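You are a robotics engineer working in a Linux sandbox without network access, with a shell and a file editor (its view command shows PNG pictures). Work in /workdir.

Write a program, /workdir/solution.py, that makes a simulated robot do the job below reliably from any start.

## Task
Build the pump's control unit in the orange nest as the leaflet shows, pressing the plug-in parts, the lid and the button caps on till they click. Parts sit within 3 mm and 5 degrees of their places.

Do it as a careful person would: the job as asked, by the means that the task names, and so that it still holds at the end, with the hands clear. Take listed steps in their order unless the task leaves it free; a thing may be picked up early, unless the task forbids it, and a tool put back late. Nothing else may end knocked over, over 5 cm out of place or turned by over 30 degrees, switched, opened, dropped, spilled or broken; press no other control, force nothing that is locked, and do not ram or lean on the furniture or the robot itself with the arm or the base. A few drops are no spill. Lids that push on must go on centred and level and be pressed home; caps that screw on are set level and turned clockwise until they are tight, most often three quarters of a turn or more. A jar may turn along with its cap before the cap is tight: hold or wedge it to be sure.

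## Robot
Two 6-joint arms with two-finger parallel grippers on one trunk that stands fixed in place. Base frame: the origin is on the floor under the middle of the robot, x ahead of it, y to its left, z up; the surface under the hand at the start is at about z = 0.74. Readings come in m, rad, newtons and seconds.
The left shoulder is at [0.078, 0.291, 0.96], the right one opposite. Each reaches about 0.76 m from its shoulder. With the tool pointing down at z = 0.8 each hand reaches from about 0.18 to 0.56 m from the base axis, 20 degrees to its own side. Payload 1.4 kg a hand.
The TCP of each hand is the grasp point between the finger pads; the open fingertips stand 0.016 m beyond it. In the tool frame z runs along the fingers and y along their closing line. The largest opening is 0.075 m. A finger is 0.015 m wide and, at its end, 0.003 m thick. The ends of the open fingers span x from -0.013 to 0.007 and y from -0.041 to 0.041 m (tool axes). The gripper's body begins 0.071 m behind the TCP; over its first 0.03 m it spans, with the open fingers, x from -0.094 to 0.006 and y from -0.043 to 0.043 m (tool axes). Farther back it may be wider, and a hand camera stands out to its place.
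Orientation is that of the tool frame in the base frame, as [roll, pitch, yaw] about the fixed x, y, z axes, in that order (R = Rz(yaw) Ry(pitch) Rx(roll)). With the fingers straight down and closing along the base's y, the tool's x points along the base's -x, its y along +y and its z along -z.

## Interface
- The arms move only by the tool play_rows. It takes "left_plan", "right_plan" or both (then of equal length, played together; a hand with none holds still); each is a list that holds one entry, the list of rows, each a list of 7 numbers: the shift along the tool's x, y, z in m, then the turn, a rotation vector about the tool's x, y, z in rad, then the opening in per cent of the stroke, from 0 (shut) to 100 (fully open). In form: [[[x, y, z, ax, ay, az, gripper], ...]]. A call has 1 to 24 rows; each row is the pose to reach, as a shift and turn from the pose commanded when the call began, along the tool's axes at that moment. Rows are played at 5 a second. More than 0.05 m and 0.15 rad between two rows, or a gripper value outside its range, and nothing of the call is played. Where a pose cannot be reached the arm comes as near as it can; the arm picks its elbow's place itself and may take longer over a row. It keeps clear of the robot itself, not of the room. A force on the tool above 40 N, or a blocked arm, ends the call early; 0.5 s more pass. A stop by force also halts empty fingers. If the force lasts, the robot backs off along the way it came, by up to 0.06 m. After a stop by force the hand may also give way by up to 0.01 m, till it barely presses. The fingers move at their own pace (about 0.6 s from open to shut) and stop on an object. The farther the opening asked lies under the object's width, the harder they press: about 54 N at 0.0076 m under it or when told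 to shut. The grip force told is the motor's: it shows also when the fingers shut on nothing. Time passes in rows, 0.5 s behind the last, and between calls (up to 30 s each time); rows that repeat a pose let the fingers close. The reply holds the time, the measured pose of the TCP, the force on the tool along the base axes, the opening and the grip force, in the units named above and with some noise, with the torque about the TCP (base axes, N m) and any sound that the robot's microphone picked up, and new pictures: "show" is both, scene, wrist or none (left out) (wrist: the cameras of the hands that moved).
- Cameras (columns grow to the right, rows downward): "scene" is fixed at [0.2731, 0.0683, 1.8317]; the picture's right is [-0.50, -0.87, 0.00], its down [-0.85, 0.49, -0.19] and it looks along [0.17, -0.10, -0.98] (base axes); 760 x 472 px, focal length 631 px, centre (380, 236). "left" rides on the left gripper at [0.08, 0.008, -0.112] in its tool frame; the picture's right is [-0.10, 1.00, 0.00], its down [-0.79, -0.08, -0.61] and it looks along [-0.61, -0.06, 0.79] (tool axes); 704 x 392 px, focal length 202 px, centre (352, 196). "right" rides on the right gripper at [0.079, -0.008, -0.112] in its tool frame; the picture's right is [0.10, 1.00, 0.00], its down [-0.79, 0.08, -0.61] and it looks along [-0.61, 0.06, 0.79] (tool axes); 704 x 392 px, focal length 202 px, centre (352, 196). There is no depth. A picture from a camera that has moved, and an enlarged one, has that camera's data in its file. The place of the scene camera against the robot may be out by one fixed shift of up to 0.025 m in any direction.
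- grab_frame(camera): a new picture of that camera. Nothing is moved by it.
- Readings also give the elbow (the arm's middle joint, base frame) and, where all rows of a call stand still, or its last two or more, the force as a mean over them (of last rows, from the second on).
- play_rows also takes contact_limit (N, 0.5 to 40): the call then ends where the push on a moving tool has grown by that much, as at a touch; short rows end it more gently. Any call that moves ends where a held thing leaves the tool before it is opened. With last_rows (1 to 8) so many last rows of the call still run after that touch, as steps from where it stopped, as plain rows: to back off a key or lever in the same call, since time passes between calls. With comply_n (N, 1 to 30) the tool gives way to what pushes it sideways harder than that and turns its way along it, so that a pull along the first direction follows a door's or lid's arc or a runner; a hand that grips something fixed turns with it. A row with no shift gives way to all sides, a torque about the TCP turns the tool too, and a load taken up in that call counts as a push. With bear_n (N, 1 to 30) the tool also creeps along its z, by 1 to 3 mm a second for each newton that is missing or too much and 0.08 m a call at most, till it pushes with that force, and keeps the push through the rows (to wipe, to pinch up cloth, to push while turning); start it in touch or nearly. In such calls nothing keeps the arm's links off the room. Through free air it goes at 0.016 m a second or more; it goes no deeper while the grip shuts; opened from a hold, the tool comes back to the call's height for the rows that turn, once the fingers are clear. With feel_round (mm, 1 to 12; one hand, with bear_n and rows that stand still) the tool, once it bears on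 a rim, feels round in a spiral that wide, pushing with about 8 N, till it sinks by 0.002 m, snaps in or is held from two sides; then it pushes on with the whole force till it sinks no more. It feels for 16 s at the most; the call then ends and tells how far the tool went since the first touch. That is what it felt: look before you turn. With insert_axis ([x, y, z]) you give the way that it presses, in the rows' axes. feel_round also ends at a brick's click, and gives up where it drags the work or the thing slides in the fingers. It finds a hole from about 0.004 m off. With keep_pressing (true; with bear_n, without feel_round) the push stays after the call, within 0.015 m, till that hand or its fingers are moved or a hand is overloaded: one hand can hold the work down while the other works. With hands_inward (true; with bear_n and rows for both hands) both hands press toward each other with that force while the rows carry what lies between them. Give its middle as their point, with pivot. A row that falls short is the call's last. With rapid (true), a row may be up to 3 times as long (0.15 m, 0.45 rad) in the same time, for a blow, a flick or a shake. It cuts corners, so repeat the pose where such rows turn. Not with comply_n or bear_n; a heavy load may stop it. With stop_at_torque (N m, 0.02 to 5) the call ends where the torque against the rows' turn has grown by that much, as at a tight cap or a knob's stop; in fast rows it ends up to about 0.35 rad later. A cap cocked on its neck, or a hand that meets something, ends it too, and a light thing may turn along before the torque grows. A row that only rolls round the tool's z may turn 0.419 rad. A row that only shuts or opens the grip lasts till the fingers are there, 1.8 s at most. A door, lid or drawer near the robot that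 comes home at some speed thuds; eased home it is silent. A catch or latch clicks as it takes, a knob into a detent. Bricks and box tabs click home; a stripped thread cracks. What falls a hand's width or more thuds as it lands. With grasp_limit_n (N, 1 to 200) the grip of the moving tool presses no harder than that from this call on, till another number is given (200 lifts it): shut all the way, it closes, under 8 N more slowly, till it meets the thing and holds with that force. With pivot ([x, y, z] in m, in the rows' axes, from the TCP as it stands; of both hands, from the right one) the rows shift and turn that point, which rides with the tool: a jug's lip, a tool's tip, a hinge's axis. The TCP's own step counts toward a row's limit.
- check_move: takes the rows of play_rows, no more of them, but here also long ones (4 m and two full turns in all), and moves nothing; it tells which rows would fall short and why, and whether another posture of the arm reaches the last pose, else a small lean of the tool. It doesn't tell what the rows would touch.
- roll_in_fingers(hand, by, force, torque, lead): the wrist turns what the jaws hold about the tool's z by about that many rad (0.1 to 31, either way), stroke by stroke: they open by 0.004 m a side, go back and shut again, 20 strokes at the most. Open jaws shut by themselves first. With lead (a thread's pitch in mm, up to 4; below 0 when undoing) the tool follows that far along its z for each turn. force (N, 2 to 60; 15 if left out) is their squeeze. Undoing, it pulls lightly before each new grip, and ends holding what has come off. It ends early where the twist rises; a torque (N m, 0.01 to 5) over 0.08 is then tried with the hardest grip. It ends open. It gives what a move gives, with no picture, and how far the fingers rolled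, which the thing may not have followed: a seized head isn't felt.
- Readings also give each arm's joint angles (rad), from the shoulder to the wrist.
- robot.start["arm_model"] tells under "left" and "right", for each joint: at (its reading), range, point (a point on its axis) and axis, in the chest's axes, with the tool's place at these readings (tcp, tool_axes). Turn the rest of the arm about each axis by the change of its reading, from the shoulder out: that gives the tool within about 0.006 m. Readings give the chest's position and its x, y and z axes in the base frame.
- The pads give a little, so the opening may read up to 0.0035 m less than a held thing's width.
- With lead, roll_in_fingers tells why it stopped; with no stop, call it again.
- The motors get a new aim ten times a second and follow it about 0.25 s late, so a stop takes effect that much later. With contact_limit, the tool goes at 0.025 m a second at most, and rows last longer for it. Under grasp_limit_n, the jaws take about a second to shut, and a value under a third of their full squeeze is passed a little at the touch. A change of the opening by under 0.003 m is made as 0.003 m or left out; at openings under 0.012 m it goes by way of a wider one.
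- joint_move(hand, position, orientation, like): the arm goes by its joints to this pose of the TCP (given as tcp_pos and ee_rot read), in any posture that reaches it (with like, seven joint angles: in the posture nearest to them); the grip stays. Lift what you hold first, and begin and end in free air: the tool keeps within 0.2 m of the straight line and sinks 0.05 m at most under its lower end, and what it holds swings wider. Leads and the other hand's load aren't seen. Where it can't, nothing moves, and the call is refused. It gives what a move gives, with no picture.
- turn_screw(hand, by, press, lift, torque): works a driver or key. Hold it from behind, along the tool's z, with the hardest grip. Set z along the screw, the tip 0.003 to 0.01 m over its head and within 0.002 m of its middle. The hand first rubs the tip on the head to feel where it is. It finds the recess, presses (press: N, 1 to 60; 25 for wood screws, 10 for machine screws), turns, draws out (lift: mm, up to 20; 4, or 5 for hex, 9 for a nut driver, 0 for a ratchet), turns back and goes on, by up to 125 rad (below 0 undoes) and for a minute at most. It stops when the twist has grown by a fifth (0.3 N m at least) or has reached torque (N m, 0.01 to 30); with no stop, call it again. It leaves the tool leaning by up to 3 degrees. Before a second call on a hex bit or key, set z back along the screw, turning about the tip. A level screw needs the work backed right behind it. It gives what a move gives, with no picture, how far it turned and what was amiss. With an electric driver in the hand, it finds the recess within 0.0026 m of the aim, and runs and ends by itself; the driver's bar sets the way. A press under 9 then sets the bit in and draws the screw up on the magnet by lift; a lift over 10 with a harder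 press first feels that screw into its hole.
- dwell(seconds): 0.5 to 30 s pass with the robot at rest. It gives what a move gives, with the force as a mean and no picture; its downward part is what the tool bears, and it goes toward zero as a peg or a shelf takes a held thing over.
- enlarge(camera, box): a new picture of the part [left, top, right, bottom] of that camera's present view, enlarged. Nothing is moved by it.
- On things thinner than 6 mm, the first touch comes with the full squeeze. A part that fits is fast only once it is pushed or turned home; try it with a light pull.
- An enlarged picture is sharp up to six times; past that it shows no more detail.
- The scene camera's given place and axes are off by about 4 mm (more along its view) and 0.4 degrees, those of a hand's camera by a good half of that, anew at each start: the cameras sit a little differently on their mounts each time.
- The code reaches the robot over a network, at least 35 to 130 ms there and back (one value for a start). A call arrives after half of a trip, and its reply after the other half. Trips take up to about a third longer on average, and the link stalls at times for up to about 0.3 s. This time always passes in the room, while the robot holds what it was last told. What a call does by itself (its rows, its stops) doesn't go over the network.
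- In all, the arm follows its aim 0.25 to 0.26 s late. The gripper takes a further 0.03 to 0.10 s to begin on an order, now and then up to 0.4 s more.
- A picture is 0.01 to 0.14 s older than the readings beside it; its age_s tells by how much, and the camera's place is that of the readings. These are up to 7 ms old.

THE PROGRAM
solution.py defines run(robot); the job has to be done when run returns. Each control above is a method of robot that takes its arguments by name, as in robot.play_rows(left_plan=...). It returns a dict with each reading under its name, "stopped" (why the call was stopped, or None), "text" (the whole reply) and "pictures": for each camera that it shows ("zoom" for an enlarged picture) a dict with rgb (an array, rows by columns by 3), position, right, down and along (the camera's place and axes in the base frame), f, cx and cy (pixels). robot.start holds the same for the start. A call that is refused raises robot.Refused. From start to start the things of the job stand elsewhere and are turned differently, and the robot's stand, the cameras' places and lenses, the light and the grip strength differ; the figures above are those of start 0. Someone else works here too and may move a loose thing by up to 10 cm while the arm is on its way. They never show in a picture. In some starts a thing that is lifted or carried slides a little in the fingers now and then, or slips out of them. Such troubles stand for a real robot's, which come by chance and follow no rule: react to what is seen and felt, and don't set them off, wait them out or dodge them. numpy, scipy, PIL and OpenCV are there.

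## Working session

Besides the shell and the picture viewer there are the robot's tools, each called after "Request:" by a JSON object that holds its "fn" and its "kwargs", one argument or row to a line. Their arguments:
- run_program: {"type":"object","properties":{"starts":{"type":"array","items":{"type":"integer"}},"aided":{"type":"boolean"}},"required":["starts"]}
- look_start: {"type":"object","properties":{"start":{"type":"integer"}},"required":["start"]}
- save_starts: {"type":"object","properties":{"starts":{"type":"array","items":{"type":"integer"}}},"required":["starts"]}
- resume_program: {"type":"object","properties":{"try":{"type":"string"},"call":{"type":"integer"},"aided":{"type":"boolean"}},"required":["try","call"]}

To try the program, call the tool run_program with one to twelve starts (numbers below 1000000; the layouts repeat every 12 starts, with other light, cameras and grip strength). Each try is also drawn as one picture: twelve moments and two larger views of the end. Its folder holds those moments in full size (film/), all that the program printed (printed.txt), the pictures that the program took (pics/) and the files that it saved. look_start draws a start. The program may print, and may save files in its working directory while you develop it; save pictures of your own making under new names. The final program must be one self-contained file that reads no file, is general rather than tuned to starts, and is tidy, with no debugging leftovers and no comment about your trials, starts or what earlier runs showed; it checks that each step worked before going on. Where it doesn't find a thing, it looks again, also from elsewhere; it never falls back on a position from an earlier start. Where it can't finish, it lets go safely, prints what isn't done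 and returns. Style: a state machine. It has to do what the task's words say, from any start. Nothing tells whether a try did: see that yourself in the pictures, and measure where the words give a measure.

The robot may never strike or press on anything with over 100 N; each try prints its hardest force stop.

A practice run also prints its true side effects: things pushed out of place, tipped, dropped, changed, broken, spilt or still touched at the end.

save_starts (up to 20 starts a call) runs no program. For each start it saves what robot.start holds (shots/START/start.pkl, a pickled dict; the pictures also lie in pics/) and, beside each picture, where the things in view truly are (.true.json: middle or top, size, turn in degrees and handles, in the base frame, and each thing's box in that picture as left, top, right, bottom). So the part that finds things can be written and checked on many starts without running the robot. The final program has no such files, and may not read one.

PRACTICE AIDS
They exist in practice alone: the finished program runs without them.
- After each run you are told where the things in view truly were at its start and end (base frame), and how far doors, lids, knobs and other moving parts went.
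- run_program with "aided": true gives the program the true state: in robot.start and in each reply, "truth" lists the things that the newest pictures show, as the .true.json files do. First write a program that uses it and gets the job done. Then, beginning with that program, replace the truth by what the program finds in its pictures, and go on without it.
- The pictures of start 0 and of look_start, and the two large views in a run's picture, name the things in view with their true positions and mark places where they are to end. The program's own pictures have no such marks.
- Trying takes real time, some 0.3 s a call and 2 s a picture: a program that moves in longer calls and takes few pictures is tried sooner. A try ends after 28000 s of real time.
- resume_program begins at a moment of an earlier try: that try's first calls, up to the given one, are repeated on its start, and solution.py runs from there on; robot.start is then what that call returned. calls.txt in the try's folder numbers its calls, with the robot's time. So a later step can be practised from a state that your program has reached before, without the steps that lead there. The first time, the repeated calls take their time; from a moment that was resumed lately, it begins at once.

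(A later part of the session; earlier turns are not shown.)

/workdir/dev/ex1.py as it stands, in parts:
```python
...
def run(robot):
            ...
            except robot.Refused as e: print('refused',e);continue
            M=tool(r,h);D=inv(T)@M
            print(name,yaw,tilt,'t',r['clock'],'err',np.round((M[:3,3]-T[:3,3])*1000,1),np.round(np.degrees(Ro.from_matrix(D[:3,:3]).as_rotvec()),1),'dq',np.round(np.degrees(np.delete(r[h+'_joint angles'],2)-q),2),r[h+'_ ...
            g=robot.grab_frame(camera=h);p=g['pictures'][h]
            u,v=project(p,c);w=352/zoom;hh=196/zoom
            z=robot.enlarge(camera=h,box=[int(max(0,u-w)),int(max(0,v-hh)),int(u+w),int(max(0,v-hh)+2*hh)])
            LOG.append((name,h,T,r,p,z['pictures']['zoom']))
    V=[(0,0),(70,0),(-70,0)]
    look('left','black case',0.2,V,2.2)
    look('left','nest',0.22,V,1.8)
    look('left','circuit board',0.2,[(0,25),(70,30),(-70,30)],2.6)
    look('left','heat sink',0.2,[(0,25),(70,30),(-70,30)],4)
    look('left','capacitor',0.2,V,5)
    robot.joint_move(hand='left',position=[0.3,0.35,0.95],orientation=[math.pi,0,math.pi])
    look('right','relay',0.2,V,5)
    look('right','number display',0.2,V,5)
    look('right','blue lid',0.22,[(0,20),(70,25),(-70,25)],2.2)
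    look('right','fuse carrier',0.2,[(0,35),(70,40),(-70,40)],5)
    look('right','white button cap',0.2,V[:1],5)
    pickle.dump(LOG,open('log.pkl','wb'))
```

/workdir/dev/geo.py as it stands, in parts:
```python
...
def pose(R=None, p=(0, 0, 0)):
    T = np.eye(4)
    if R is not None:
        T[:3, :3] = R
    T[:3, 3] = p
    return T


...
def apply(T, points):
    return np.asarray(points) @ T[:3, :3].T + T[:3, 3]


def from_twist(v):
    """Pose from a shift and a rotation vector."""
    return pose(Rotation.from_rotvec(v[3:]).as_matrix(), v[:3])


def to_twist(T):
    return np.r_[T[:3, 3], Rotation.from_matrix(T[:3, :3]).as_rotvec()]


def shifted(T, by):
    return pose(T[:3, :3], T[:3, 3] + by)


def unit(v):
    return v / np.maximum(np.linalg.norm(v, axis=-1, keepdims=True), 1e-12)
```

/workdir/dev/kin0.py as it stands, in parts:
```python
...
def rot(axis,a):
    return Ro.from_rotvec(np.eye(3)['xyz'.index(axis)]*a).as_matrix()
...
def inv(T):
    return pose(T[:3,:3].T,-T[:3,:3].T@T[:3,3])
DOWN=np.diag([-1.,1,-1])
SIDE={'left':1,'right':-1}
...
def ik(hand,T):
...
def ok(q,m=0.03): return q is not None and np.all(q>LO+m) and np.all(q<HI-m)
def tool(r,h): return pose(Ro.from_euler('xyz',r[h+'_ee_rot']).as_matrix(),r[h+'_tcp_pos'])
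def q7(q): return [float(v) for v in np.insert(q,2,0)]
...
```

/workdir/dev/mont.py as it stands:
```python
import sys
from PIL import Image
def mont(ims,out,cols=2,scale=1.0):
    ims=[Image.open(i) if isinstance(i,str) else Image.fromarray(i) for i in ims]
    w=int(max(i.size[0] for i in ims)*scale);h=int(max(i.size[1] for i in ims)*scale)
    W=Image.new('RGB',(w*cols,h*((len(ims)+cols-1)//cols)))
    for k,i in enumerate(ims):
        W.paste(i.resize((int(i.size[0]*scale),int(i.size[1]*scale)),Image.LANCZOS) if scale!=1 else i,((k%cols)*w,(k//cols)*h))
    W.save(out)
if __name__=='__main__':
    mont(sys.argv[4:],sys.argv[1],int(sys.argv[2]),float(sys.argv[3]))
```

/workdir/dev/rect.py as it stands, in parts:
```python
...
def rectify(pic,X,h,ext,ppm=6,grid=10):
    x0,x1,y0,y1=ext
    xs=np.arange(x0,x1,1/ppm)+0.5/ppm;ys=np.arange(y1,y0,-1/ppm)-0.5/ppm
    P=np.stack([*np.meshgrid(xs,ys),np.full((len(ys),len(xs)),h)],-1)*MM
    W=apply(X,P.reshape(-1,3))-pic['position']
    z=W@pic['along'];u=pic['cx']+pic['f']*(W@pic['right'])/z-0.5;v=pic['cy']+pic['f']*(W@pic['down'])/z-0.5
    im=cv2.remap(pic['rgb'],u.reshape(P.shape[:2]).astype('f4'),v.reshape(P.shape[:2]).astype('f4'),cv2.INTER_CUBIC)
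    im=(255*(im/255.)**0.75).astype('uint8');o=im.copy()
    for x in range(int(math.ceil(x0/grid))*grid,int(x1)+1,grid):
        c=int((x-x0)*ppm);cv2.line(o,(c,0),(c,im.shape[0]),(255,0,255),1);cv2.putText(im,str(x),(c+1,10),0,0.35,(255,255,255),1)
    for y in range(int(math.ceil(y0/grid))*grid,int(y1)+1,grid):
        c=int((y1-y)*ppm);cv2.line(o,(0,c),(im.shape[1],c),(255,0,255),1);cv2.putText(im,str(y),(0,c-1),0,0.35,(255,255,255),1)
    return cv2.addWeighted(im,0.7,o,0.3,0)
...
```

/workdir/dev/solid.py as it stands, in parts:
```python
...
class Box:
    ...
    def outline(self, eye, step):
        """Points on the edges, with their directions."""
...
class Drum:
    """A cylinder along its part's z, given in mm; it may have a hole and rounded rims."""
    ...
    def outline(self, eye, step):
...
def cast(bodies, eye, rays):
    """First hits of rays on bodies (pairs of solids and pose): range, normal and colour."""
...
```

View /workdir/v/a.png

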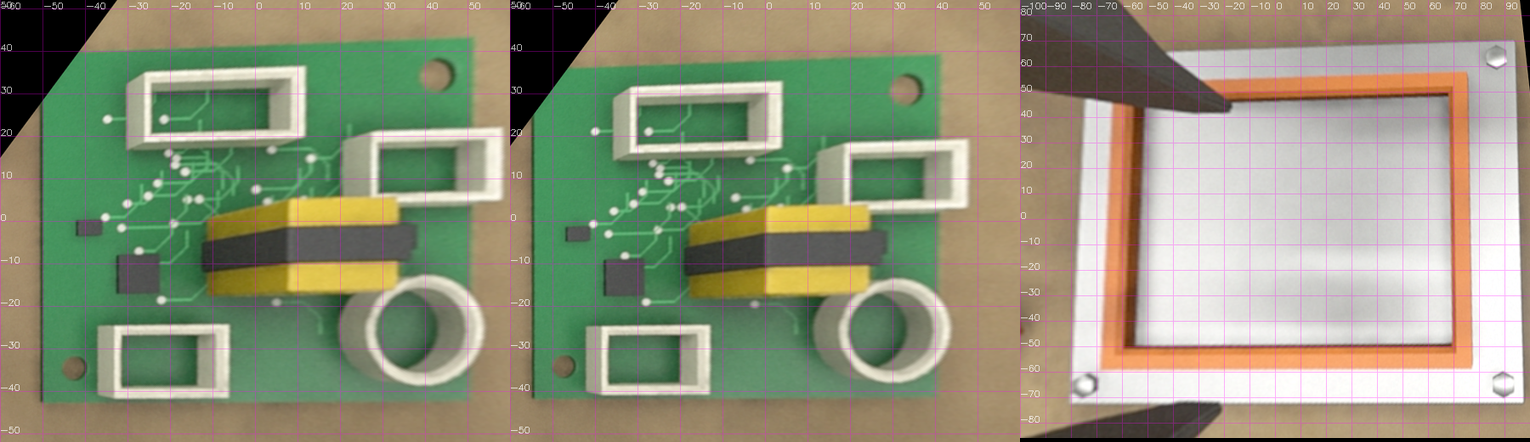

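```bash
cd /workdir; cat > dev/fit.py <<'E'


# ---------------------------------------------------------------- fitting solids to pictures

class Picture:
    """A picture with its camera's pose; colours are scaled so that the bench looks the same in all."""

    def __init__(self, rgb, T, f, cx, cy):
        self.rgb, self.T, self.f = rgb, T, f
        self.centre = np.array([cx, cy], float)
        self.size = np.array(rgb.shape[1::-1])
        self.eye = T[:3, 3]

    def project(self, points):
        p = (points - self.eye) @ self.T[:3, :3]
        return self.centre + self.f * p[..., :2] / np.maximum(p[..., 2:], 1e-3)

    def rays(self, uv):
        flat = (np.atleast_2d(uv) - self.centre) / self.f
        return unit(np.c_[flat, np.ones(len(flat))] @ self.T[:3, :3].T)

    def contains(self, uv, margin=2):
        return ((uv > margin) & (uv < self.size - margin)).all(-1)

    def grain(self, point):
        """Metres to a pixel at that point."""
        return max((point - self.eye) @ self.T[:3, 2], 0.02) / self.f

    def sample(self, uv):
        return cv2.remap(self.rgb, (uv - 0.5).astype(np.float32), None, cv2.INTER_LINEAR,
                         borderMode=cv2.BORDER_REPLICATE)

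    def reduced(self, by):
        if by <= 1:
            return self
        w, h = self.size // by
        rgb = cv2.resize(self.rgb[:h * by, :w * by], (w, h), interpolation=cv2.INTER_AREA)
        return Picture(rgb, self.T, self.f / by, *(self.centre / by))


def tone(rgb):
    return np.log(rgb + 15.0)


def all_edges(solids, eye, step):
    points, tangents = [], []
    for solid in solids:
        for piece in filter(None, (solid, solid.hole)):
            p, t = piece.outline(eye, step)
            points += p
            tangents += t
    return np.concatenate(points), np.concatenate(tangents)


class Edges:
    """The edges of a body that a picture should show, and the change of colour across each."""

    def __init__(self, solids, T, picture, others, step):
        points, tangents = all_edges(solids, apply(inv(T), picture.eye), step)
        world = apply(T, points)
        keep = np.flatnonzero(picture.contains(picture.project(world)))
        bodies = [(solids, T)] + others
        sight = world[keep] - picture.eye
        reach = np.linalg.norm(sight, axis=1)
        clear = cast(bodies, picture.eye, unit(sight))[0] > reach - 0.6 * MM - 3 * max(s.bevel for s in solids)
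        keep, sight = keep[clear], sight[clear]
        along = tangents[keep] @ T[:3, :3].T
        across = np.cross(unit(sight), along)
        steep = np.linalg.norm(across, axis=1) > 0.25
        across = unit(across) * (0.3 * MM + 0.5 * max(s.bevel for s in solids))
        (ra, na, ca), (rb, nb, cb) = (cast(bodies, picture.eye, unit(sight + s * across)) for s in (-1, 1))
        change = tone(shade(cb, nb)) - tone(shade(ca, na))
        hidden = (ca == COLOURS.index('hidden')) | (cb == COLOURS.index('hidden'))
        good = steep & ~hidden & (np.linalg.norm(change, axis=1) > 0.2)
        self.index = keep[good]
        self.points, self.change = points[self.index], change[good]
        world = world[self.index]
        self.uv = picture.project(world)
        run = unit(picture.project(world + along[good] * 1e-4) - self.uv)
        self.normal = np.c_[-run[:, 1], run[:, 0]]
        towards = picture.project(world + across[good]) - self.uv
        self.normal *= np.sign((self.normal * towards).sum(1))[:, None]
        self.picture = picture

    def find(self, reach):
        """Keeps the best few steps in colour within `reach` pixels across each edge."""
        offsets = np.arange(-reach - 3, reach + 4)
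        line = self.uv[:, None] + offsets[None, :, None] * self.normal[:, None]
        run = (self.normal[:, ::-1] * [1, -1])[:, None]
        profile = sum(self.picture.sample(line + k * run) for k in (-1.2, 0, 1.2)) / 3
        slope = np.linalg.norm(profile[:, 3:-1] - profile[:, 1:-3], axis=2)
        before, here, after = slope[:, :-2], slope[:, 1:-1], slope[:, 2:]
        change = tone(profile[:, 5:-1]) - tone(profile[:, 1:-5])
        size, wanted = np.linalg.norm(change, axis=2), np.linalg.norm(self.change, axis=1)[:, None]
        agree = np.clip((unit(change) * unit(self.change)[:, None]).sum(2), 0, 1)
        strength = np.clip((size - 0.06) / (0.05 + 0.35 * wanted), 0, 1) * (0.08 + 0.92 * agree ** 2)
        strength *= (here > before) & (here >= after)
        place = offsets[3:-3] + 0.5 * (before - after) / np.minimum(before + after - 2 * here, -1e-6)
        best = np.argsort(-strength, axis=1)[:, :4]
        self.places = np.take_along_axis(place, best, 1)
        self.strengths = np.take_along_axis(strength, best, 1)

    def misfit(self, T, spread):
        """Distances in pixels to the likeliest steps, their weights, and their rates with T's twist."""
        picture = self.picture
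        p = (apply(T, self.points) - picture.eye) @ picture.T[:3, :3]
        uv = picture.centre + picture.f * p[:, :2] / p[:, 2:]
        gaps = self.places - ((uv - self.uv) * self.normal).sum(1)[:, None]
        weights = self.strengths / (1 + (gaps / spread) ** 2) ** 2
        pick = np.arange(len(p)), weights.argmax(1)
        pull = np.c_[self.normal, -(self.normal * p[:, :2]).sum(1) / p[:, 2]] * picture.f / p[:, 2:]
        pull = pull @ picture.T[:3, :3].T @ T[:3, :3]
        return gaps[pick], weights[pick], np.c_[pull, np.cross(self.points, pull)]


def extent(solids):
    return np.min([s.lo for s in solids], 0), np.max([s.hi for s in solids], 0)


def edge_step(solids, count):
    lo, hi = extent(solids)
    return np.linalg.norm(hi - lo) / count


def fit(solids, T, pictures, others, prior, reach):
    """Pulls a body's edges onto the pictures' from up to `reach` metres off.

    prior is a pose and the information on a twist from it. Returns the pose, the pictures'
    information on its twist, and the share of the expected edges that were found."""
    mean, weight = prior
    middle = apply(T, np.mean(extent(solids), 0))
    while True:
        last = reach < 1.01 * MM
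        sets = []
        for picture in pictures:
            picture = picture.reduced(int(reach / picture.grain(middle) / 7))
            edges = Edges(solids, T, picture, others, edge_step(solids, 60 if last else 35))
            if len(edges.points) > 8:
                grain = picture.grain(middle)
                edges.find(max(3, int(reach / grain + 1)))
                sets.append((edges, grain))
        if not sets:
            return T, np.zeros((6, 6)), 0.0
        for share in (0.7, 0.5, 0.35, 0.25, 0.25, 0.25):
            info, pull, found, count = np.zeros((6, 6)), np.zeros(6), 0.0, 0
            for edges, grain in sets:
                spread = max(share * reach / grain, 1.2)
                gap, w, J = edges.misfit(T, spread)
                found, count = found + w.sum(), count + len(w)
                w = w * min(1, 30 / len(w)) / (0.25 * spread) ** 2
                info += J.T @ (J * w[:, None])
                pull += J.T @ (gap * w)
            T = T @ from_twist(np.linalg.solve(info + weight, pull - weight @ to_twist(inv(mean) @ T)))
        if last:
            return T, info, found / count
        reach = max(reach / 2.5, MM)


def search(solids, guesses, picture, others, reach):
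    """Slides each guessed pose over the picture by up to `reach` metres; returns (score, pose), best first."""
    centre = np.mean(extent(solids), 0)
    middle = apply(guesses[0], centre)
    cell = min(edge_step(solids, 32), 2.5 * MM)
    picture = picture.reduced(int(cell / picture.grain(middle) + 0.5))
    radius = int(reach / picture.grain(middle)) + 1
    image = cv2.GaussianBlur(tone(picture.rgb), (0, 0), 0.8)
    slope = np.concatenate([cv2.Sobel(image, cv2.CV_32F, *d) / 8 for d in ((1, 0), (0, 1))], axis=2)
    slope /= np.sqrt((slope ** 2).sum(2, keepdims=True) + 0.05 ** 2)
    slope = np.pad(slope, ((radius, radius), (radius, radius), (0, 0)))
    width = 2 * radius + 1
    away = np.hypot(*np.mgrid[-radius:radius + 1, -radius:radius + 1]) / radius
    results = []
    for T in guesses:
        edges = Edges(solids, T, picture, others, edge_step(solids, 20))
        if len(edges.points) < 8:
            continue
        wanted = (edges.normal[:, :, None] * unit(edges.change)[:, None]).reshape(-1, 6).astype(np.float32)
        score = sum(slope[v:v + width, u:u + width] @ w for (u, v), w in zip(edges.uv.astype(int), wanted))
        score = score / (len(wanted) + 8) - 0.05 * away ** 2
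        v, u = np.unravel_index(score.argmax(), score.shape)
        middle = apply(T, centre)
        ray = picture.rays(picture.project(middle) + [u - radius, v - radius])[0]
        old = middle - picture.eye
        results.append((score[v, u], T, ray, old))
    results.sort(key=lambda r: -r[0])
    return results


def shade(colour, normal):
    """The colour that a face is expected to have."""
    up = np.where(normal.any(1), np.clip(normal[:, 2], 0, 1), 1)[:, None]
    return TOPS[colour] * up + SIDES[colour] * (1 - up)
E
cat > dev/col.py <<'E'

# How faces look when they point up and when they point sideways.
LOOKS = {
    'table': ((150, 125, 88), (150, 125, 88)),
    'hidden': ((50, 50, 50), (50, 50, 50)),
    'finger': ((50, 48, 44), (50, 48, 44)),
    'black': ((80, 80, 80), (28, 27, 24)),
    'white': ((240, 240, 225), (165, 155, 130)),
    'metal': ((190, 190, 190), (110, 90, 65)),
    'orange': ((245, 130, 55), (165, 75, 25)),
    'green': ((30, 130, 65), (15, 55, 25)),
    'yellow': ((220, 180, 30), (150, 115, 15)),
    'red': ((210, 40, 35), (130, 25, 15)),
    'brown': ((130, 75, 50), (65, 35, 18)),
    'navy': ((30, 55, 150), (22, 32, 85)),
    'blue': ((85, 175, 210), (45, 105, 120)),
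}
COLOURS = list(LOOKS)
TOPS, SIDES = np.array(list(LOOKS.values()), float).transpose(1, 0, 2)
E
cat > dev/pm.py <<'E'
# parametric models for the bundle adjustment
def frame(col,cx,cy,a,b,z0,z1,w,w2=None):
    w2=w if w2 is None else w2
    return Box(col,(cx-a-w,cx+a+w),(cy-b-w2,cy+b+w2),(z0,z1),Box(col,(cx-a,cx+a),(cy-b,cy+b),(z0,z1)))
def m_case(p):
    S=[Box('black',(-68,68),(-52,52),(0,p['h']),Box('black',(-68+p['w'],68-p['w']),(-52+p['w'],52-p['w']),(p['fl'],p['h']))),
       frame('white',p['px'],p['py'],p['pa'],p['pb'],p['fl'],p['ph'],p['pw'])]
    for x,y in ((-1,-1),(-1,1),(1,-1),(1,1),(0,0)):
        c=(p['bx']+x*p['ba'],y*p['bb'])
        S.append(Drum('black',c,p['br'],(p['fl'],p['bh'])))
        if x*y>0: S+= [Drum('white',c,p['gr'],(p['bh'],p['gh'])),Drum('white',c,p['tr'],(p['gh'],p['th']))]
    return S
P_case=dict(h=20,w=2.5,fl=2.5,px=-53,py=0,pa=7.5,pb=30.5,ph=12,pw=2.4,bx=10,ba=43,bb=35,br=6,bh=8,gr=3,gh=16,tr=2,th=20)
def m_board(p):
    t=p['t']
    S=[Box('green',(-50,50),(-p['b'],p['b']),(0,t))]
    for k in 'rfd': S.append(frame('white',p[k+'x'],p[k+'y'],p[k+'a'],p[k+'b'],t,p['sh'],p['w']))
    c=(p['cx'],p['cy'])
    S.append(Drum('white',c,p['cr']+p['cw'],(t,p['ch']),Drum('white',c,p['cr'],(t,p['ch']))))
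    S.append(Box('yellow',(p['tx']-p['ta'],p['tx']+p['ta']),(p['ty']-p['tb'],p['ty']+p['tb']),(t,p['th'])))
    S.append(Box('black',(p['tx']-p['ka'],p['tx']+p['ka']),(p['ty']-p['kb'],p['ty']+p['kb']),(t,p['kh'])))
    return S
P_board=dict(t=1.6,b=42,rx=-24,ry=-32,ra=11.5,rb=7,fx=32,fy=11,fa=12.5,fb=6.5,dx=-13,dy=25,da=16.5,db=6,sh=9.6,w=2,cx=31,cy=-26,cr=10.5,cw=2,ch=9.6,tx=0,ty=-8,ta=11,tb=9,th=26,ka=12,kb=3.5,kh=27)
def m_nest(p):
    return [Box('metal',(-p['A'],p['A']),(-p['B'],p['B']),(-p['t'],0)),frame('orange',0,0,p['a'],p['b'],0,p['h'],p['w'])]
P_nest=dict(A=94,B=78,t=6,a=69,b=53,h=10,w=8)
def m_lid(p):
    h=p['h']
    S=[Box('blue',(-68,68),(-52,52),(p['z0'],h),Box('blue',(p['wx']-p['wa'],p['wx']+p['wa']),(p['wy']-p['wb'],p['wy']+p['wb']),(p['z0'],h))),
       frame('blue',p['wx'],p['wy'],p['wa'],p['wb'],h,p['wh'],p['ww']),
       Box('black',(-p['la'],p['la']),(p['l0'],p['l1']),(h,h+0.2)),
       Box('hidden',(22,46),(52,71),(h-26,h-2))]
    for k in (-1.5,-0.5,0.5,1.5): S.append(Drum('white',(k*p['sp'],p['sy']),p['sr'],(h,p['sh']),bevel=1.5))
    return S
P_lid=dict(h=34,z0=4,wx=0,wy=27,wa=22,wb=13,wh=46,ww=2.5,la=62,l0=-47.5,l1=2.5,sp=30,sy=-20,sr=3.5,sh=44)
def m_sink(p):
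    a,b,h=p['a'],p['b'],p['h']
    S=[Box('metal',(-p['c'],p['c']),(-b,b),(0,h))]
    n=11
    for k in range(n):
        y=-b+(2*b-p['t'])*k/(n-1);S.append(Box('metal',(-a,a),(y,y+p['t']),(0,h)))
    return S
P_sink=dict(a=7,b=30,h=32,c=2,t=1.8)
def m_cap(p): return [Drum('navy',(0,0),p['r'],(0,p['h']),bevel=1.0)]
P_cap=dict(r=10,h=30)
def m_relay(p): return [Box('orange',(-p['a'],p['a']),(-p['b'],p['b']),(0,p['h']),bevel=0.6)]
P_relay=dict(a=11,b=6.5,h=24)
def m_fuse(p): return [Box('brown',(-p['a'],p['a']),(-p['b'],p['b']),(0,p['h']),bevel=0.6)]
P_fuse=dict(a=12,b=6,h=18)
def m_disp(p): return [Box('black',(-p['a'],p['a']),(-p['b'],p['b']),(0,p['h']),bevel=0.5),Box('white',(-20,20),(-p['B'],p['B']),(p['h'],p['H']),bevel=0.5),Box('black',(-p['fa'],p['fa']),(-p['fb'],p['fb']),(p['H'],p['H']+0.1))]
P_disp=dict(a=16,b=5,h=25,B=11,H=34,fa=19.5,fb=10.5)
def m_btn(p): return [Drum('white',(0,0),p['r'],(0,p['h']),bevel=1.5)]
P_btn=dict(r=8,h=12)
PM={'black case':(m_case,P_case),'circuit board':(m_board,P_board),'nest':(m_nest,P_nest),'blue lid':(m_lid,P_lid),'heat sink':(m_sink,P_sink),'capacitor':(m_cap,P_cap),'relay':(m_relay,P_relay),'fuse carrier':(m_fuse,P_fuse),'number display':(m_disp,P_disp),'white button cap':(m_btn,P_btn)}
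def mkpic(p,white=None):
    C=pose(np.array([p['right'],p['down'],p['along']]).T,p['position'])
    C[:3,:3]=Rotation.from_matrix(C[:3,:3]).as_matrix()
    return Picture(p['rgb'].astype('f4'),C,p['f'],p['cx'],p['cy'])
def draw(pic,solids,T,others=[],k=1,step=None):
    im=cv2.resize(np.clip(pic.rgb,0,255).astype('uint8'),None,fx=k,fy=k,interpolation=cv2.INTER_CUBIC)
    e=Edges(solids,T,pic,others,step or edge_step(solids,60))
    if len(e.points):
        e.find(4);g,w,J=e.misfit(T,1.5)
        for (u,v),ww in zip(e.uv*k,w): cv2.circle(im,(int(u*16-8),int(v*16-8)),18,(0,255,0) if ww>0.4 else (255,0,255),-1,cv2.LINE_AA,4)
    return im
def info6(sp,sr): return np.diag(1/np.r_[np.ones(3)*sp,np.ones(3)*sr]**2)
def ba(mk,P,views,free,iters=4,sig=1.5,reach=5,verbose=True):
    """views: list of [pic,T,others]"""
    for it in range(iters):
        S=mk(P);H=np.eye(len(free))/sig**2*0.05;g=np.zeros(len(free));keep=[];res=[]
        for v in views:
            pic,T,oth=v[:3]
            step=edge_step(S,90);eye=apply(inv(T),pic.eye)
            e=Edges(S,T,pic,oth,step);e.find(reach)
            gap,w,J=e.misfit(T,max(1.2,reach/2.5));res.append(np.average(np.abs(gap),weights=w))
            base=all_edges(S,eye,step)[0];K=np.zeros((len(gap),len(free)))
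            for i,k in enumerate(free):
                q=all_edges(mk({**P,k:P[k]+1e-4}),eye,step)[0]
                if q.shape==base.shape: K[:,i]=((q-base)[e.index]*J[:,:3]).sum(1)/1e-4
            A=J.T@(J*w[:,None])+info6(0.01,0.1)*0.1;B=J.T@(K*w[:,None]);Ai=np.linalg.inv(A)
            H+=K.T@(K*w[:,None])-B.T@Ai@B;g+=K.T@(gap*w)-B.T@Ai@(J.T@(gap*w));keep.append((Ai,B,J.T@(gap*w)))
        d=np.linalg.solve(H,g)
        for k,x in zip(free,d): P[k]+=x
        for v,(Ai,B,b) in zip(views,keep): v[1]=v[1]@from_twist(Ai@(b-B@d))
    if verbose:
        sd=np.sqrt(np.diag(np.linalg.inv(H)))
        print(' '.join(f'{k}={P[k]:.2f}'+(f'(±{s:.1f})' if s>0.3 else '') for k,s in zip(free,sd)),'res',np.round(np.mean(res),2))
E
cat > dev/t1.py <<'E'
import sys,pickle,time,json;sys.path.insert(0,'/workdir/dev')
for f in ('geo','col','solid','fit','pm'): exec(open(f'/workdir/dev/{f}.py').read())
from mont import mont
np.set_printoptions(precision=4,suppress=True,linewidth=200)
L=pickle.load(open('/workdir/runs/004_start0/log.pkl','rb'))
TH={t['name']:t for t in json.load(open('/workdir/shots/0/pics/000_scene.true.json'))['things'][:-1]}
TH['nest']=dict(centre=[0.51,0.115,0.746],yaw=-90,tilt=0)
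ims=[];V={}
for name,h,T,r,p,z in L:
    mk,P=PM[name];S=mk(P);pic=mkpic(z);t=TH[name]
    c=np.mean(extent(S),0)
    G=[]
    for dy in (-8,-4,0,4,8):
        R=rot('z',(t['yaw']+dy)*DEG)@rot('x',-t['tilt']*DEG)
        G.append(pose(R,t['centre']-R@c))
    t0=time.time()
    sc,X,ray,old=search(S,G,pic,[],0.03)[0]
    Q=Rotation.align_vectors([ray],[unit(old)])[0].as_matrix()
    X=pose(Q,pic.eye-Q@pic.eye)@X
    t1=time.time()
    X,info,share=fit(S,X,[pic],[],(X,info6(0.008,0.06)),0.005)
    print(name,round(sc,2),round(share,2),apply(X,c)-t['centre'],np.round(np.degrees(to_twist(X@inv(G[2]))[3:]),1),round(t1-t0,2),round(time.time()-t1,2))
    ims.append(draw(pic,S,X));V.setdefault(name,[]).append([pic,X,[]])
pickle.dump({k:[v[1] for v in V[k]] for k in V},open('/workdir/v/V.pkl','wb'))
mont([ims[i] for i in (0,4,6,9,11,14,16,21,22)],'/workdir/v/a.png',3,0.75)
E
python3 dev/t1.py
```

```text
black case 0.56 0.53 [ 0.0002 -0.0029 -0.0011] [-2.  -1.2 -2.8] 0.04 0.03
black case 0.56 0.54 [ 0.     -0.0011  0.0012] [-1.8 -0.9 -2.5] 0.04 0.03
black case 0.5 0.5 [ 0.0012 -0.0056 -0.0026] [-1.8 -0.4 -2.8] 0.04 0.03
nest 0.58 0.46 [ 0.0083 -0.0209  0.0029] [-2.4 -0.8 -2.7] 0.02 0.01
nest 0.54 0.48 [ 0.0079 -0.0237  0.0012] [-2.7  0.3 -2.6] 0.02 0.02
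circuit board 0.4 0.35 [-0.0035 -0.0024  0.0086] [ 0.8 -0.8 -2.9] 0.03 0.03
circuit board 0.37 0.35 [-0.005  -0.0043  0.0101] [ 1.4 -1.8 -2.8] 0.03 0.03
circuit board 0.49 0.35 [-0.0009 -0.0008  0.0096] [ 1.2  0.6 -3.1] 0.03 0.03
heat sink 0.23 0.09 [0.0064 0.0131 0.0075] [ 4.   1.7 -6.6] 0.03 0.04
heat sink 0.4 0.52 [-0.0003  0.0022  0.0048] [ 2.6 -0.3 -2.4] 0.03 0.03
heat sink 0.38 0.51 [-0.0007 -0.0014  0.0017] [-1.  -0.8 -2.7] 0.03 0.03
capacitor 0.36 0.14 [-0.0046 -0.0117  0.0049] [-11.5  -1.2  -1.5] 0.01 0.01
capacitor 0.44 0.22 [0.0019 0.0022 0.0042] [-3.5 -2.9 -1.3] 0.01 0.01
capacitor 0.34 0.09 [-0.0057 -0.0134  0.0104] [-8.1  0.2 -3.8] 0.01 0.01
relay 0.72 0.56 [-0.0022  0.0035  0.001 ] [ 1.7  0.7 -1.1] 0.01 0.01
relay 0.75 0.69 [0.0025 0.0113 0.0045] [ 1.2 -1.1 -1.8] 0.01 0.01
number display 0.5 0.23 [0.0102 0.0235 0.0036] [  6.5 -14.9  -3.2] 0.01 0.02
number display 0.4 0.16 [ 0.0083  0.021  -0.0007] [ 8.9 -1.6 -0.6] 0.01 0.02
number display 0.43 0.22 [0.0154 0.0257 0.0059] [ 12.5 -10.5  -1.3] 0.02 0.02
blue lid 0.61 0.57 [0.0017 0.0057 0.0093] [ 2.7 -2.6 -0.4] 0.03 0.03
blue lid 0.66 0.57 [-0.0012  0.0028  0.0081] [ 2.7 -1.8 -0.2] 0.03 0.03
blue lid 0.53 0.58 [0.0028 0.007  0.0135] [ 2.6 -2.  -0.4] 0.03 0.03
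fuse carrier 0.73 0.53 [ 0.0003 -0.0026  0.007 ] [ 1.4 -3.1 -1.4] 0.02 0.01
fuse carrier 0.24 0.11 [ 0.0076  0.0267 -0.0019] [ 8.4 -2.4  6.3] 0.01 0.01
white button cap 0.86 0.75 [-0.0035  0.0056  0.006 ] [ 2.5 -4.7  0.5] 0.01 0.01
```

View /workdir/v/a.png

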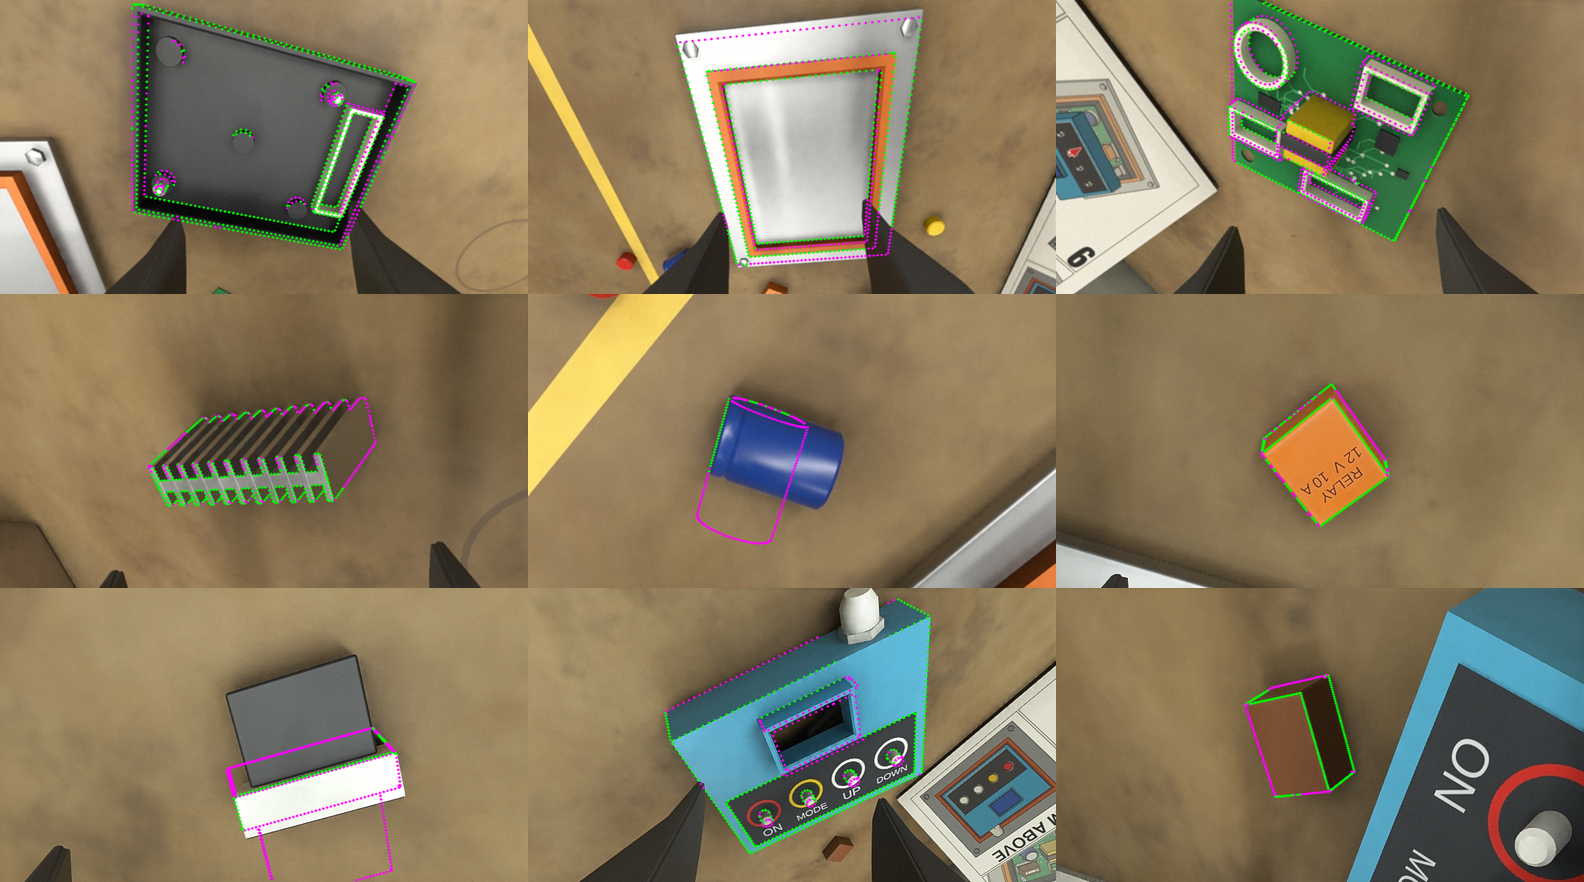

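```bash
cd /workdir/dev; cat > ex3.py <<'E'
import pickle
LOG=[]
def run(robot):
    rng=np.random.default_rng(int(robot.start['left_tcp_pos'][0]*1e4))
    th={}
    def upd(r):
        for t in r.get('truth',[]): th[t['name']]=t
    upd(robot.start)
    # nest from the scene picture
    p=robot.start['pictures']['scene'];a=p['rgb'].astype(float)
    m=(a[...,0]>1.55*a[...,1])&(a[...,1]>1.5*a[...,2])&(a[...,0]>140)
    v,u=np.nonzero(m);d=np.outer((u-p['cx'])/p['f'],p['right'])+np.outer((v-p['cy'])/p['f'],p['down'])+p['along']
    X=p['position']+d*((0.755-p['position'][2])/d[:,2])[:,None]
    X=X[(X[:,0]>0.35)&(X[:,0]<0.66)&(abs(X[:,1]-0.05)<0.25)&(np.hypot(*(X[:,:2]-th['relay']['centre'][:2]).T)>0.04)]
    c=(np.percentile(X,3,axis=0)+np.percentile(X,97,axis=0))/2
    th['nest']={'centre':c.tolist(),'yaw':-90,'tilt':0,'name':'nest'};print(c)
    def jm(h,T):
        q=ik(h,T)
        return robot.joint_move(hand=h,position=T[:3,3].tolist(),orientation=Ro.from_matrix(T[:3,:3]).as_euler('xyz').tolist(),like=q7(q))
    def look(h,name,n,size,dist=(0.17,0.23)):
        for k in range(n):
            c=np.array(th[name]['centre'])
            for _ in range(3000):
                az=math.atan2(c[1]-0.3*SIDE[h],c[0]-0.06)
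                R=rot('z',az)@rot('y',-math.radians(rng.uniform(-25,45)))@rot('x',math.radians(rng.uniform(-40,40)))@rot('z',math.radians(rng.uniform(-110,110)))@DOWN
                a=rng.uniform(0.2,0.42) if size<0.1 else rng.uniform(0.15,0.3);D=rng.uniform(*dist)
                loc=np.array([0.08,0,-0.113])+D*np.array([-math.sin(a),0,math.cos(a)])
                T=pose(R,c-R@loc);q=ik(h,T)
                pts=np.array([[0,.04,.016],[0,-.04,.016],[.08,0,-.11],[-.09,.06,-.07],[-.09,-.06,-.07],[-.044,0,-.17]])@R.T+T[:3,3]
                if ok(q,0.08) and q[2]>0.6 and pts[:,2].min()>0.81 and pts[:,0].max()<0.69 and pts[:,0].min()>0.22 and (R@[-math.sin(a),0,math.cos(a)])[2]<-0.62: break
            else: print('none',name);return
            try:
                jm(h,pose(R,T[:3,3]*[1,1,0]+[0,0,max(T[2,3],0.86)])) if k==0 and ok(ik(h,pose(R,T[:3,3]*[1,1,0]+[0,0,max(T[2,3],0.86)]))) else 0
                r=jm(h,T)
            except robot.Refused as e: print('refused',e);continue
            M=tool(r,h);s=robot.start['pictures'][h];M0=tool(robot.start,h);Q=M[:3,:3]@M0[:3,:3].T
            p={**s,'position':M[:3,3]+Q@(s['position']-M0[:3,3]),**{k:Q@s[k] for k in('right','down','along')}}
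            u,v=project(p,c);hh=min(max(202*(size/2+0.016)/D,33),150);w=hh*704/392
            z=robot.enlarge(camera=h,box=[int(max(0,u-w)),int(max(0,v-hh)),int(min(704,u+w)),int(max(0,v-hh)+2*hh)]);upd(z)
            LOG.append((name,h,T,r,dict(th[name]),z['pictures']['zoom']))
    def park(h): jm(h,pose(rot('z',0.7*SIDE[h])@DOWN,[0.28,0.48*SIDE[h],0.93]))
    park('right')
    look('left','nest',9,0.17,(0.2,0.28))
    look('left','black case',5,0.14)
    look('left','circuit board',5,0.11)
    if 'heat sink' in th: look('left','heat sink',3,0.06)
    park('left')
    look('right','nest',6,0.17,(0.2,0.28))
    look('right','blue lid',5,0.14)
    for n in ('capacitor','relay','fuse carrier','number display','white button cap','red button cap'):
        if n in th: look('right',n,2 if 'button' in n else 3,0.035)
    pickle.dump(LOG,open('log.pkl','wb'))
E
cat kin0.py ex3.py > ../solution.py
```

```text
(no output)
```

Request:
{"fn": "run_program", "kwargs": {
  "starts": [2,4,8,10],
  "aided": true
}}

```text
start 2: the program ran to its end; ended at 83 s after 112 calls; force stops 0; side effects: none; picture: runs/006_start2/film.png
truly, at the start (base frame, m): black case middle [0.371, 0.178, 0.75], turned 32.0 degrees; heat sink middle [0.604, 0.142, 0.756], turned 25.0 degrees; circuit board middle [0.568, 0.247, 0.754], turned -165.0 degrees; capacitor middle [0.306, -0.282, 0.75], turned 76.0 degrees; relay middle [0.361, -0.397, 0.746], turned 145.0 degrees; fuse carrier middle [0.439, -0.438, 0.746], turned -12.0 degrees; number display middle [0.239, -0.108, 0.749], turned -114.0 degrees; blue lid middle [0.584, -0.218, 0.763], turned 105.0 degrees; red button cap middle [0.607, -0.456, 0.746], turned -14.0 degrees; yellow button cap middle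 [0.456, -0.261, 0.746], turned 115.0 degrees; white button cap middle [0.262, -0.201, 0.746], turned -171.0 degrees; white button cap middle [0.342, -0.138, 0.746], turned 176.0 degrees
truly, at the end (base frame, m): black case middle [0.371, 0.178, 0.75], turned 32.0 degrees; heat sink middle [0.604, 0.142, 0.756], turned 25.0 degrees; circuit board middle [0.628, 0.318, 0.754], turned -170.0 degrees; capacitor middle [0.306, -0.282, 0.75], turned 76.0 degrees; relay middle [0.361, -0.397, 0.746], turned 145.0 degrees; fuse carrier middle [0.439, -0.438, 0.746], turned -12.0 degrees; number display middle [0.239, -0.108, 0.749], turned -114.0 degrees; blue lid middle [0.584, -0.218, 0.763], turned 105.0 degrees; red button cap middle [0.607, -0.456, 0.746], turned -14.0 degrees; yellow button cap middle [0.456, -0.261, 0.746], turned 115.0 degrees; white button cap middle [0.262, -0.201, 0.746], turned -171.0 degrees; white button cap middle [0.342, -0.138, 0.746], turned 176.0 degrees; relay carton middle [0.84, -0.52, 0.785], turned -97.0 degrees
[ 0.50475008 -0.03138346  0.755     ]

start 4: the program ran to its end; ended at 84 s after 108 calls; force stops 0; side effects: none; picture: runs/006_start4/film.png
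truly, at the start (base frame, m): black case middle [0.313, 0.242, 0.75], turned 16.0 degrees; heat sink middle [0.606, 0.239, 0.756], turned 101.0 degrees; circuit board middle [0.629, 0.467, 0.754], turned 95.0 degrees; capacitor middle [0.646, 0.102, 0.75], turned -117.0 degrees; relay middle [0.518, -0.284, 0.746], turned 47.0 degrees; fuse carrier middle [0.354, -0.149, 0.746], turned 55.0 degrees; number display middle [0.409, -0.018, 0.749], turned -68.0 degrees; blue lid middle [0.558, -0.066, 0.763], turned 18.0 degrees; red button cap middle [0.292, -0.01, 0.746], turned 137.0 degrees; yellow button cap middle [0.496, -0.384, 0.746], turned -41.0 degrees; white button cap middle [0.735, -0.16, 0.746], turned 19.0 degrees; white button cap middle [0.497, -0.239, 0.746], turned 20.0 degrees
truly, at the end (base frame, m): black case middle [0.313, 0.242, 0.75], turned 16.0 degrees; heat sink middle [0.606, 0.239, 0.756], turned 101.0 degrees; circuit board middle [0.629, 0.467, 0.754], turned 95.0 degrees; capacitor middle [0.646, 0.102, 0.75], turned -117.0 degrees; relay middle [0.57, -0.346, 0.746], turned 44.0 degrees; fuse carrier middle [0.354, -0.149, 0.746], turned 55.0 degrees; number display middle [0.409, -0.018, 0.749], turned -68.0 degrees; blue lid middle [0.558, -0.066, 0.763], turned 18.0 degrees; red button cap middle [0.292, -0.01, 0.746], turned 137.0 degrees; yellow button cap middle [0.496, -0.384, 0.746], turned -41.0 degrees; white button cap middle [0.497, -0.239, 0.746], turned 20.0 degrees
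[0.509062   0.08376389 0.755     ]
none capacitor

start 8: the program ran to its end; ended at 79 s after 112 calls; force stops 0; side effects: none; picture: runs/006_start8/film.png
truly, at the start (base frame, m): black case middle [0.412, 0.295, 0.75], turned -25.0 degrees; heat sink middle [0.537, 0.438, 0.756], turned 140.0 degrees; circuit board middle [0.661, 0.224, 0.754], turned 15.0 degrees; capacitor middle [0.397, -0.113, 0.75], turned 143.0 degrees; relay middle [0.399, -0.023, 0.746], turned 44.0 degrees; fuse carrier middle [0.371, -0.247, 0.746], turned 122.0 degrees; number display middle [0.69, -0.335, 0.749], turned 149.0 degrees; blue lid middle [0.595, -0.152, 0.763], turned 173.0 degrees; red button cap middle [0.454, -0.352, 0.746], turned 93.0 degrees; yellow button cap middle [0.537, -0.407, 0.746], turned 90.0 degrees; white button cap middle [0.319, -0.23, 0.746], turned 63.0 degrees; white button cap middle [0.46, -0.09, 0.746], turned -110.0 degrees
truly, at the end (base frame, m): black case middle [0.412, 0.295, 0.75], turned -25.0 degrees; heat sink middle [0.537, 0.438, 0.756], turned 140.0 degrees; circuit board middle [0.661, 0.224, 0.754], turned 15.0 degrees; capacitor middle [0.397, -0.113, 0.75], turned 143.0 degrees; relay middle [0.399, -0.023, 0.746], turned 44.0 degrees; fuse carrier middle [0.371, -0.247, 0.746], turned 122.0 degrees; number display middle [0.69, -0.335, 0.749], turned 149.0 degrees; blue lid middle [0.595, -0.152, 0.763], turned 173.0 degrees; red button cap middle [0.454, -0.352, 0.746], turned 93.0 degrees; yellow button cap middle [0.537, -0.407, 0.746], turned 90.0 degrees; white button cap middle [0.319, -0.23, 0.746], turned 63.0 degrees; white button cap middle [0.46, -0.09, 0.746], turned -110.0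 degrees; relay carton middle [0.89, -0.47, 0.785], turned -97.0 degrees
[0.57483113 0.06656902 0.755     ]

start 10: the program ran to its end; ended at 80 s after 105 calls; force stops 0; side effects: none; picture: runs/006_start10/film.png
truly, at the start (base frame, m): black case middle [0.273, 0.223, 0.75], turned -58.0 degrees; heat sink middle [0.625, 0.314, 0.756], turned 114.0 degrees; circuit board middle [0.477, 0.449, 0.754], turned -172.0 degrees; capacitor middle [0.682, 0.116, 0.75], turned -162.0 degrees; relay middle [0.254, 0.014, 0.746], turned 167.0 degrees; fuse carrier middle [0.361, -0.1, 0.746], turned -77.0 degrees; number display middle [0.4, -0.042, 0.749], turned 8.0 degrees; blue lid middle [0.628, -0.172, 0.763], turned 99.0 degrees; red button cap middle [0.457, -0.154, 0.746], turned -152.0 degrees; yellow button cap middle [0.557, -0.377, 0.746], turned 148.0 degrees; white button cap middle [0.504, -0.074, 0.746], turned 106.0 degrees; white button cap middle [0.639, 0.036, 0.746], turned 42.0 degrees
truly, at the end (base frame, m): black case middle [0.273, 0.223, 0.75], turned -58.0 degrees; heat sink middle [0.625, 0.314, 0.756], turned 114.0 degrees; circuit board middle [0.477, 0.449, 0.754], turned -172.0 degrees; capacitor middle [0.682, 0.116, 0.75], turned -162.0 degrees; relay middle [0.254, 0.014, 0.746], turned 167.0 degrees; fuse carrier middle [0.361, -0.1, 0.746], turned -77.0 degrees; number display middle [0.4, -0.042, 0.749], turned 8.0 degrees; blue lid middle [0.628, -0.172, 0.763], turned 99.0 degrees; red button cap middle [0.457, -0.154, 0.746], turned -152.0 degrees; yellow button cap middle [0.557, -0.377, 0.746], turned 148.0 degrees; white button cap middle [0.504, -0.074, 0.746], turned 106.0 degrees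; white button cap middle [0.639, 0.036, 0.746], turned 42.0 degrees
[0.53584861 0.09020617 0.755     ]
none capacitor
```

```bash
cd /workdir; ls runs
```

```text
002_start6
004_start0
005_start2
005_start8
006_start10
006_start2
006_start4
006_start8
```

```bash
cd /workdir; cat > dev/t2.py <<'E'
import sys,pickle,time,json;sys.path.insert(0,'/workdir/dev')
for f in ('geo','col','solid','fit','pm'): exec(open(f'/workdir/dev/{f}.py').read())
from mont import mont
np.set_printoptions(precision=4,suppress=True,linewidth=200)
import os
if os.path.exists('/workdir/v/P.pkl'):
    for k,v in pickle.load(open('/workdir/v/P.pkl','rb')).items(): PM[k][1].update(v)
def tool(r,h): return pose(Rotation.from_euler('xyz',r[h+'_ee_rot']).as_matrix(),r[h+'_tcp_pos'])
def fingers(r,h):
    w=r[h+'_gripper_width']*500
    S=[]
    for s in (-1,1):
        for z0,z1,x0,t in ((0,19,-20,8),(-20,0,-40,12),(-40,-20,-60,19),(-65,-40,-95,28)):
            S.append(Box('hidden',(x0,10),sorted((s*(w-3),s*(w+t))),(z0,z1)))
    S.append(Box('hidden',(-95,10),(-65,65),(-85,-58)))
    return (S,tool(r,h))
V={}
for s in (2,4,8,10):
  L=pickle.load(open(f'/workdir/runs/006_start{s}/log.pkl','rb'))
  for name,h,T,r,t,z in L:
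    if name not in PM: continue
    mk,P=PM[name];S=mk(P);pic=mkpic(z)
    c=np.mean(extent(S),0);oth=[fingers(r,h)]
    G=[]
    for dy in (range(-24,25,4) if name=='nest' else (-6,-3,0,3,6)):
        R=rot('z',(t['yaw']+dy)*DEG)@(rot('y',90*DEG) if name=='capacitor' else rot('x',t['tilt']*DEG*(1 if name=='number display' else -1)))
        G.append(pose(R,t['centre']-R@c))
    res=search(S,G,pic,oth,0.05 if name=='nest' else 0.022)
    if not res: continue
    sc,X,ray,old=res[0]
    X=shifted(X,ray*old[2]/ray[2]-old)
    X,info,share=fit(S,X,[pic],oth,(X,info6(0.008,0.06)),0.008)
    V.setdefault(name,[]).append([pic,X,oth,share,s,h,r,t])
for k in V: print(k,np.round([v[3] for v in V[k]],2))
def good(k): 
    m=np.percentile([v[3] for v in V[k]],70);return [v for v in V[k] if v[3]>0.7*m]
FIX={'nest':['a'],'black case':[],'circuit board':[],'blue lid':['h'],'heat sink':['b'],'capacitor':['h'],'relay':['h'],'fuse carrier':['a'],'number display':[],'white button cap':['r']}
for k in V:
    mk,P=PM[k];G=good(k);print('==',k,len(G))
    for reach in (10,6,3): ba(mk,P,G,[x for x in P if x not in FIX[k]],3,reach=reach,verbose=reach==3)
pickle.dump({k:PM[k][1] for k in PM},open('/workdir/v/P.pkl','wb'))
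pickle.dump({k:[v[1:2]+v[3:] for v in V[k]] for k in V},open('/workdir/v/V.pkl','wb'))
def show(spec,out,cols=2,sc=1): mont([draw(good(k)[i][0],PM[k][0](PM[k][1]),good(k)[i][1],good(k)[i][2]) for k,i in spec],out,cols,sc)
show([('nest',1),('black case',2),('circuit board',3),('circuit board',12),('blue lid',2),('blue lid',11)],'/workdir/v/a.png')
E
python3 dev/t2.py >/dev/null; python3 dev/t2.py
```

```text
nest [0.49 0.47 0.06 0.44 0.26 0.48 0.56 0.23 0.29 0.4  0.06 0.65 0.54 0.31 0.2  0.5  0.66 0.48 0.7  0.63 0.66 0.64 0.55 0.54 0.2  0.49 0.38 0.63 0.65 0.29 0.61 0.39 0.59 0.71 0.67 0.72 0.68 0.55 0.37
 0.46 0.4  0.7  0.62 0.42 0.59 0.67 0.35 0.55 0.33 0.73 0.78 0.71 0.64 0.54 0.61 0.64 0.65 0.62 0.29 0.57]
black case [0.68 0.5  0.66 0.68 0.54 0.62 0.55 0.54 0.57 0.65 0.57 0.48 0.52 0.62 0.57 0.58 0.62 0.58 0.45 0.61]
circuit board [0.67 0.69 0.59 0.66 0.75 0.72 0.62 0.67 0.7  0.61 0.76 0.68 0.77 0.77 0.76 0.7  0.73 0.62 0.69 0.69]
heat sink [0.51 0.64 0.56 0.36 0.62 0.58 0.46 0.68 0.64 0.31 0.67 0.6 ]
blue lid [0.73 0.71 0.72 0.72 0.71 0.71 0.71 0.7  0.71 0.7  0.73 0.76 0.74 0.75 0.75 0.73 0.75 0.73 0.5  0.77]
capacitor [0.67 0.61 0.53 0.57 0.65 0.49 0.39]
relay [0.53 0.64 0.62 0.47 0.68 0.8  0.53 0.64 0.45 0.59 0.76]
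fuse carrier [0.65 0.79 0.45 0.91 0.74 0.63 0.63 0.42 0.6  0.85 0.81 0.29]
number display [0.79 0.6  0.67 0.78 0.8  0.81 0.64 0.65 0.74 0.68 0.84 0.83]
white button cap [0.58 0.64 0.7  0.66 0.7  0.77 0.71 0.73]
== nest 41
A=97.41 B=77.38 t=9.42 b=53.03 h=9.72 w=7.76 res 0.31
== black case 20
h=19.39 w=2.06 fl=2.27 px=-52.16 py=0.01 pa=7.41 pb=30.37 ph=11.59 pw=2.09 bx=10.47 ba=43.58 bb=36.05 br=6.13 bh=7.56 gr=2.46 gh=15.45 tr=2.56 th=15.89 res 0.34
== circuit board 20
t=1.82 b=43.64 rx=-23.82 ry=-33.01 ra=10.88 rb=6.51 fx=34.44 fy=11.61 fa=11.86 fb=6.04 dx=-12.16 dy=27.16 da=15.73 db=6.02 sh=8.50 w=2.12 cx=32.49 cy=-26.26 cr=10.02 cw=2.61 ch=8.29 tx=-0.54 ty=-7.80 ta=10.56 tb=9.58 th=24.83 ka=11.93 kb=3.72 kh=26.25 res 0.24
== heat sink 10
a=6.68 h=32.72 c=1.89 t=1.96 res 0.31
== blue lid 19
z0=4.93 wx=-1.98 wy=27.88 wa=21.71 wb=12.79 wh=44.98 ww=2.33 la=61.80 l0=-46.81 l1=2.83 sp=29.96 sy=-19.95 sr=3.88 sh=41.26 res 0.17
== capacitor 6
r=9.89 res 0.31
== relay 10
a=11.00 b=6.53 res 0.2
== fuse carrier 9
b=6.07 h=18.98 res 0.17
== number display 12
a=15.98 b=6.01 h=22.87 B=10.86 H=33.64 fa=19.86 fb=10.80 res 0.31
== white button cap 8
h=12.09 res 0.33
```

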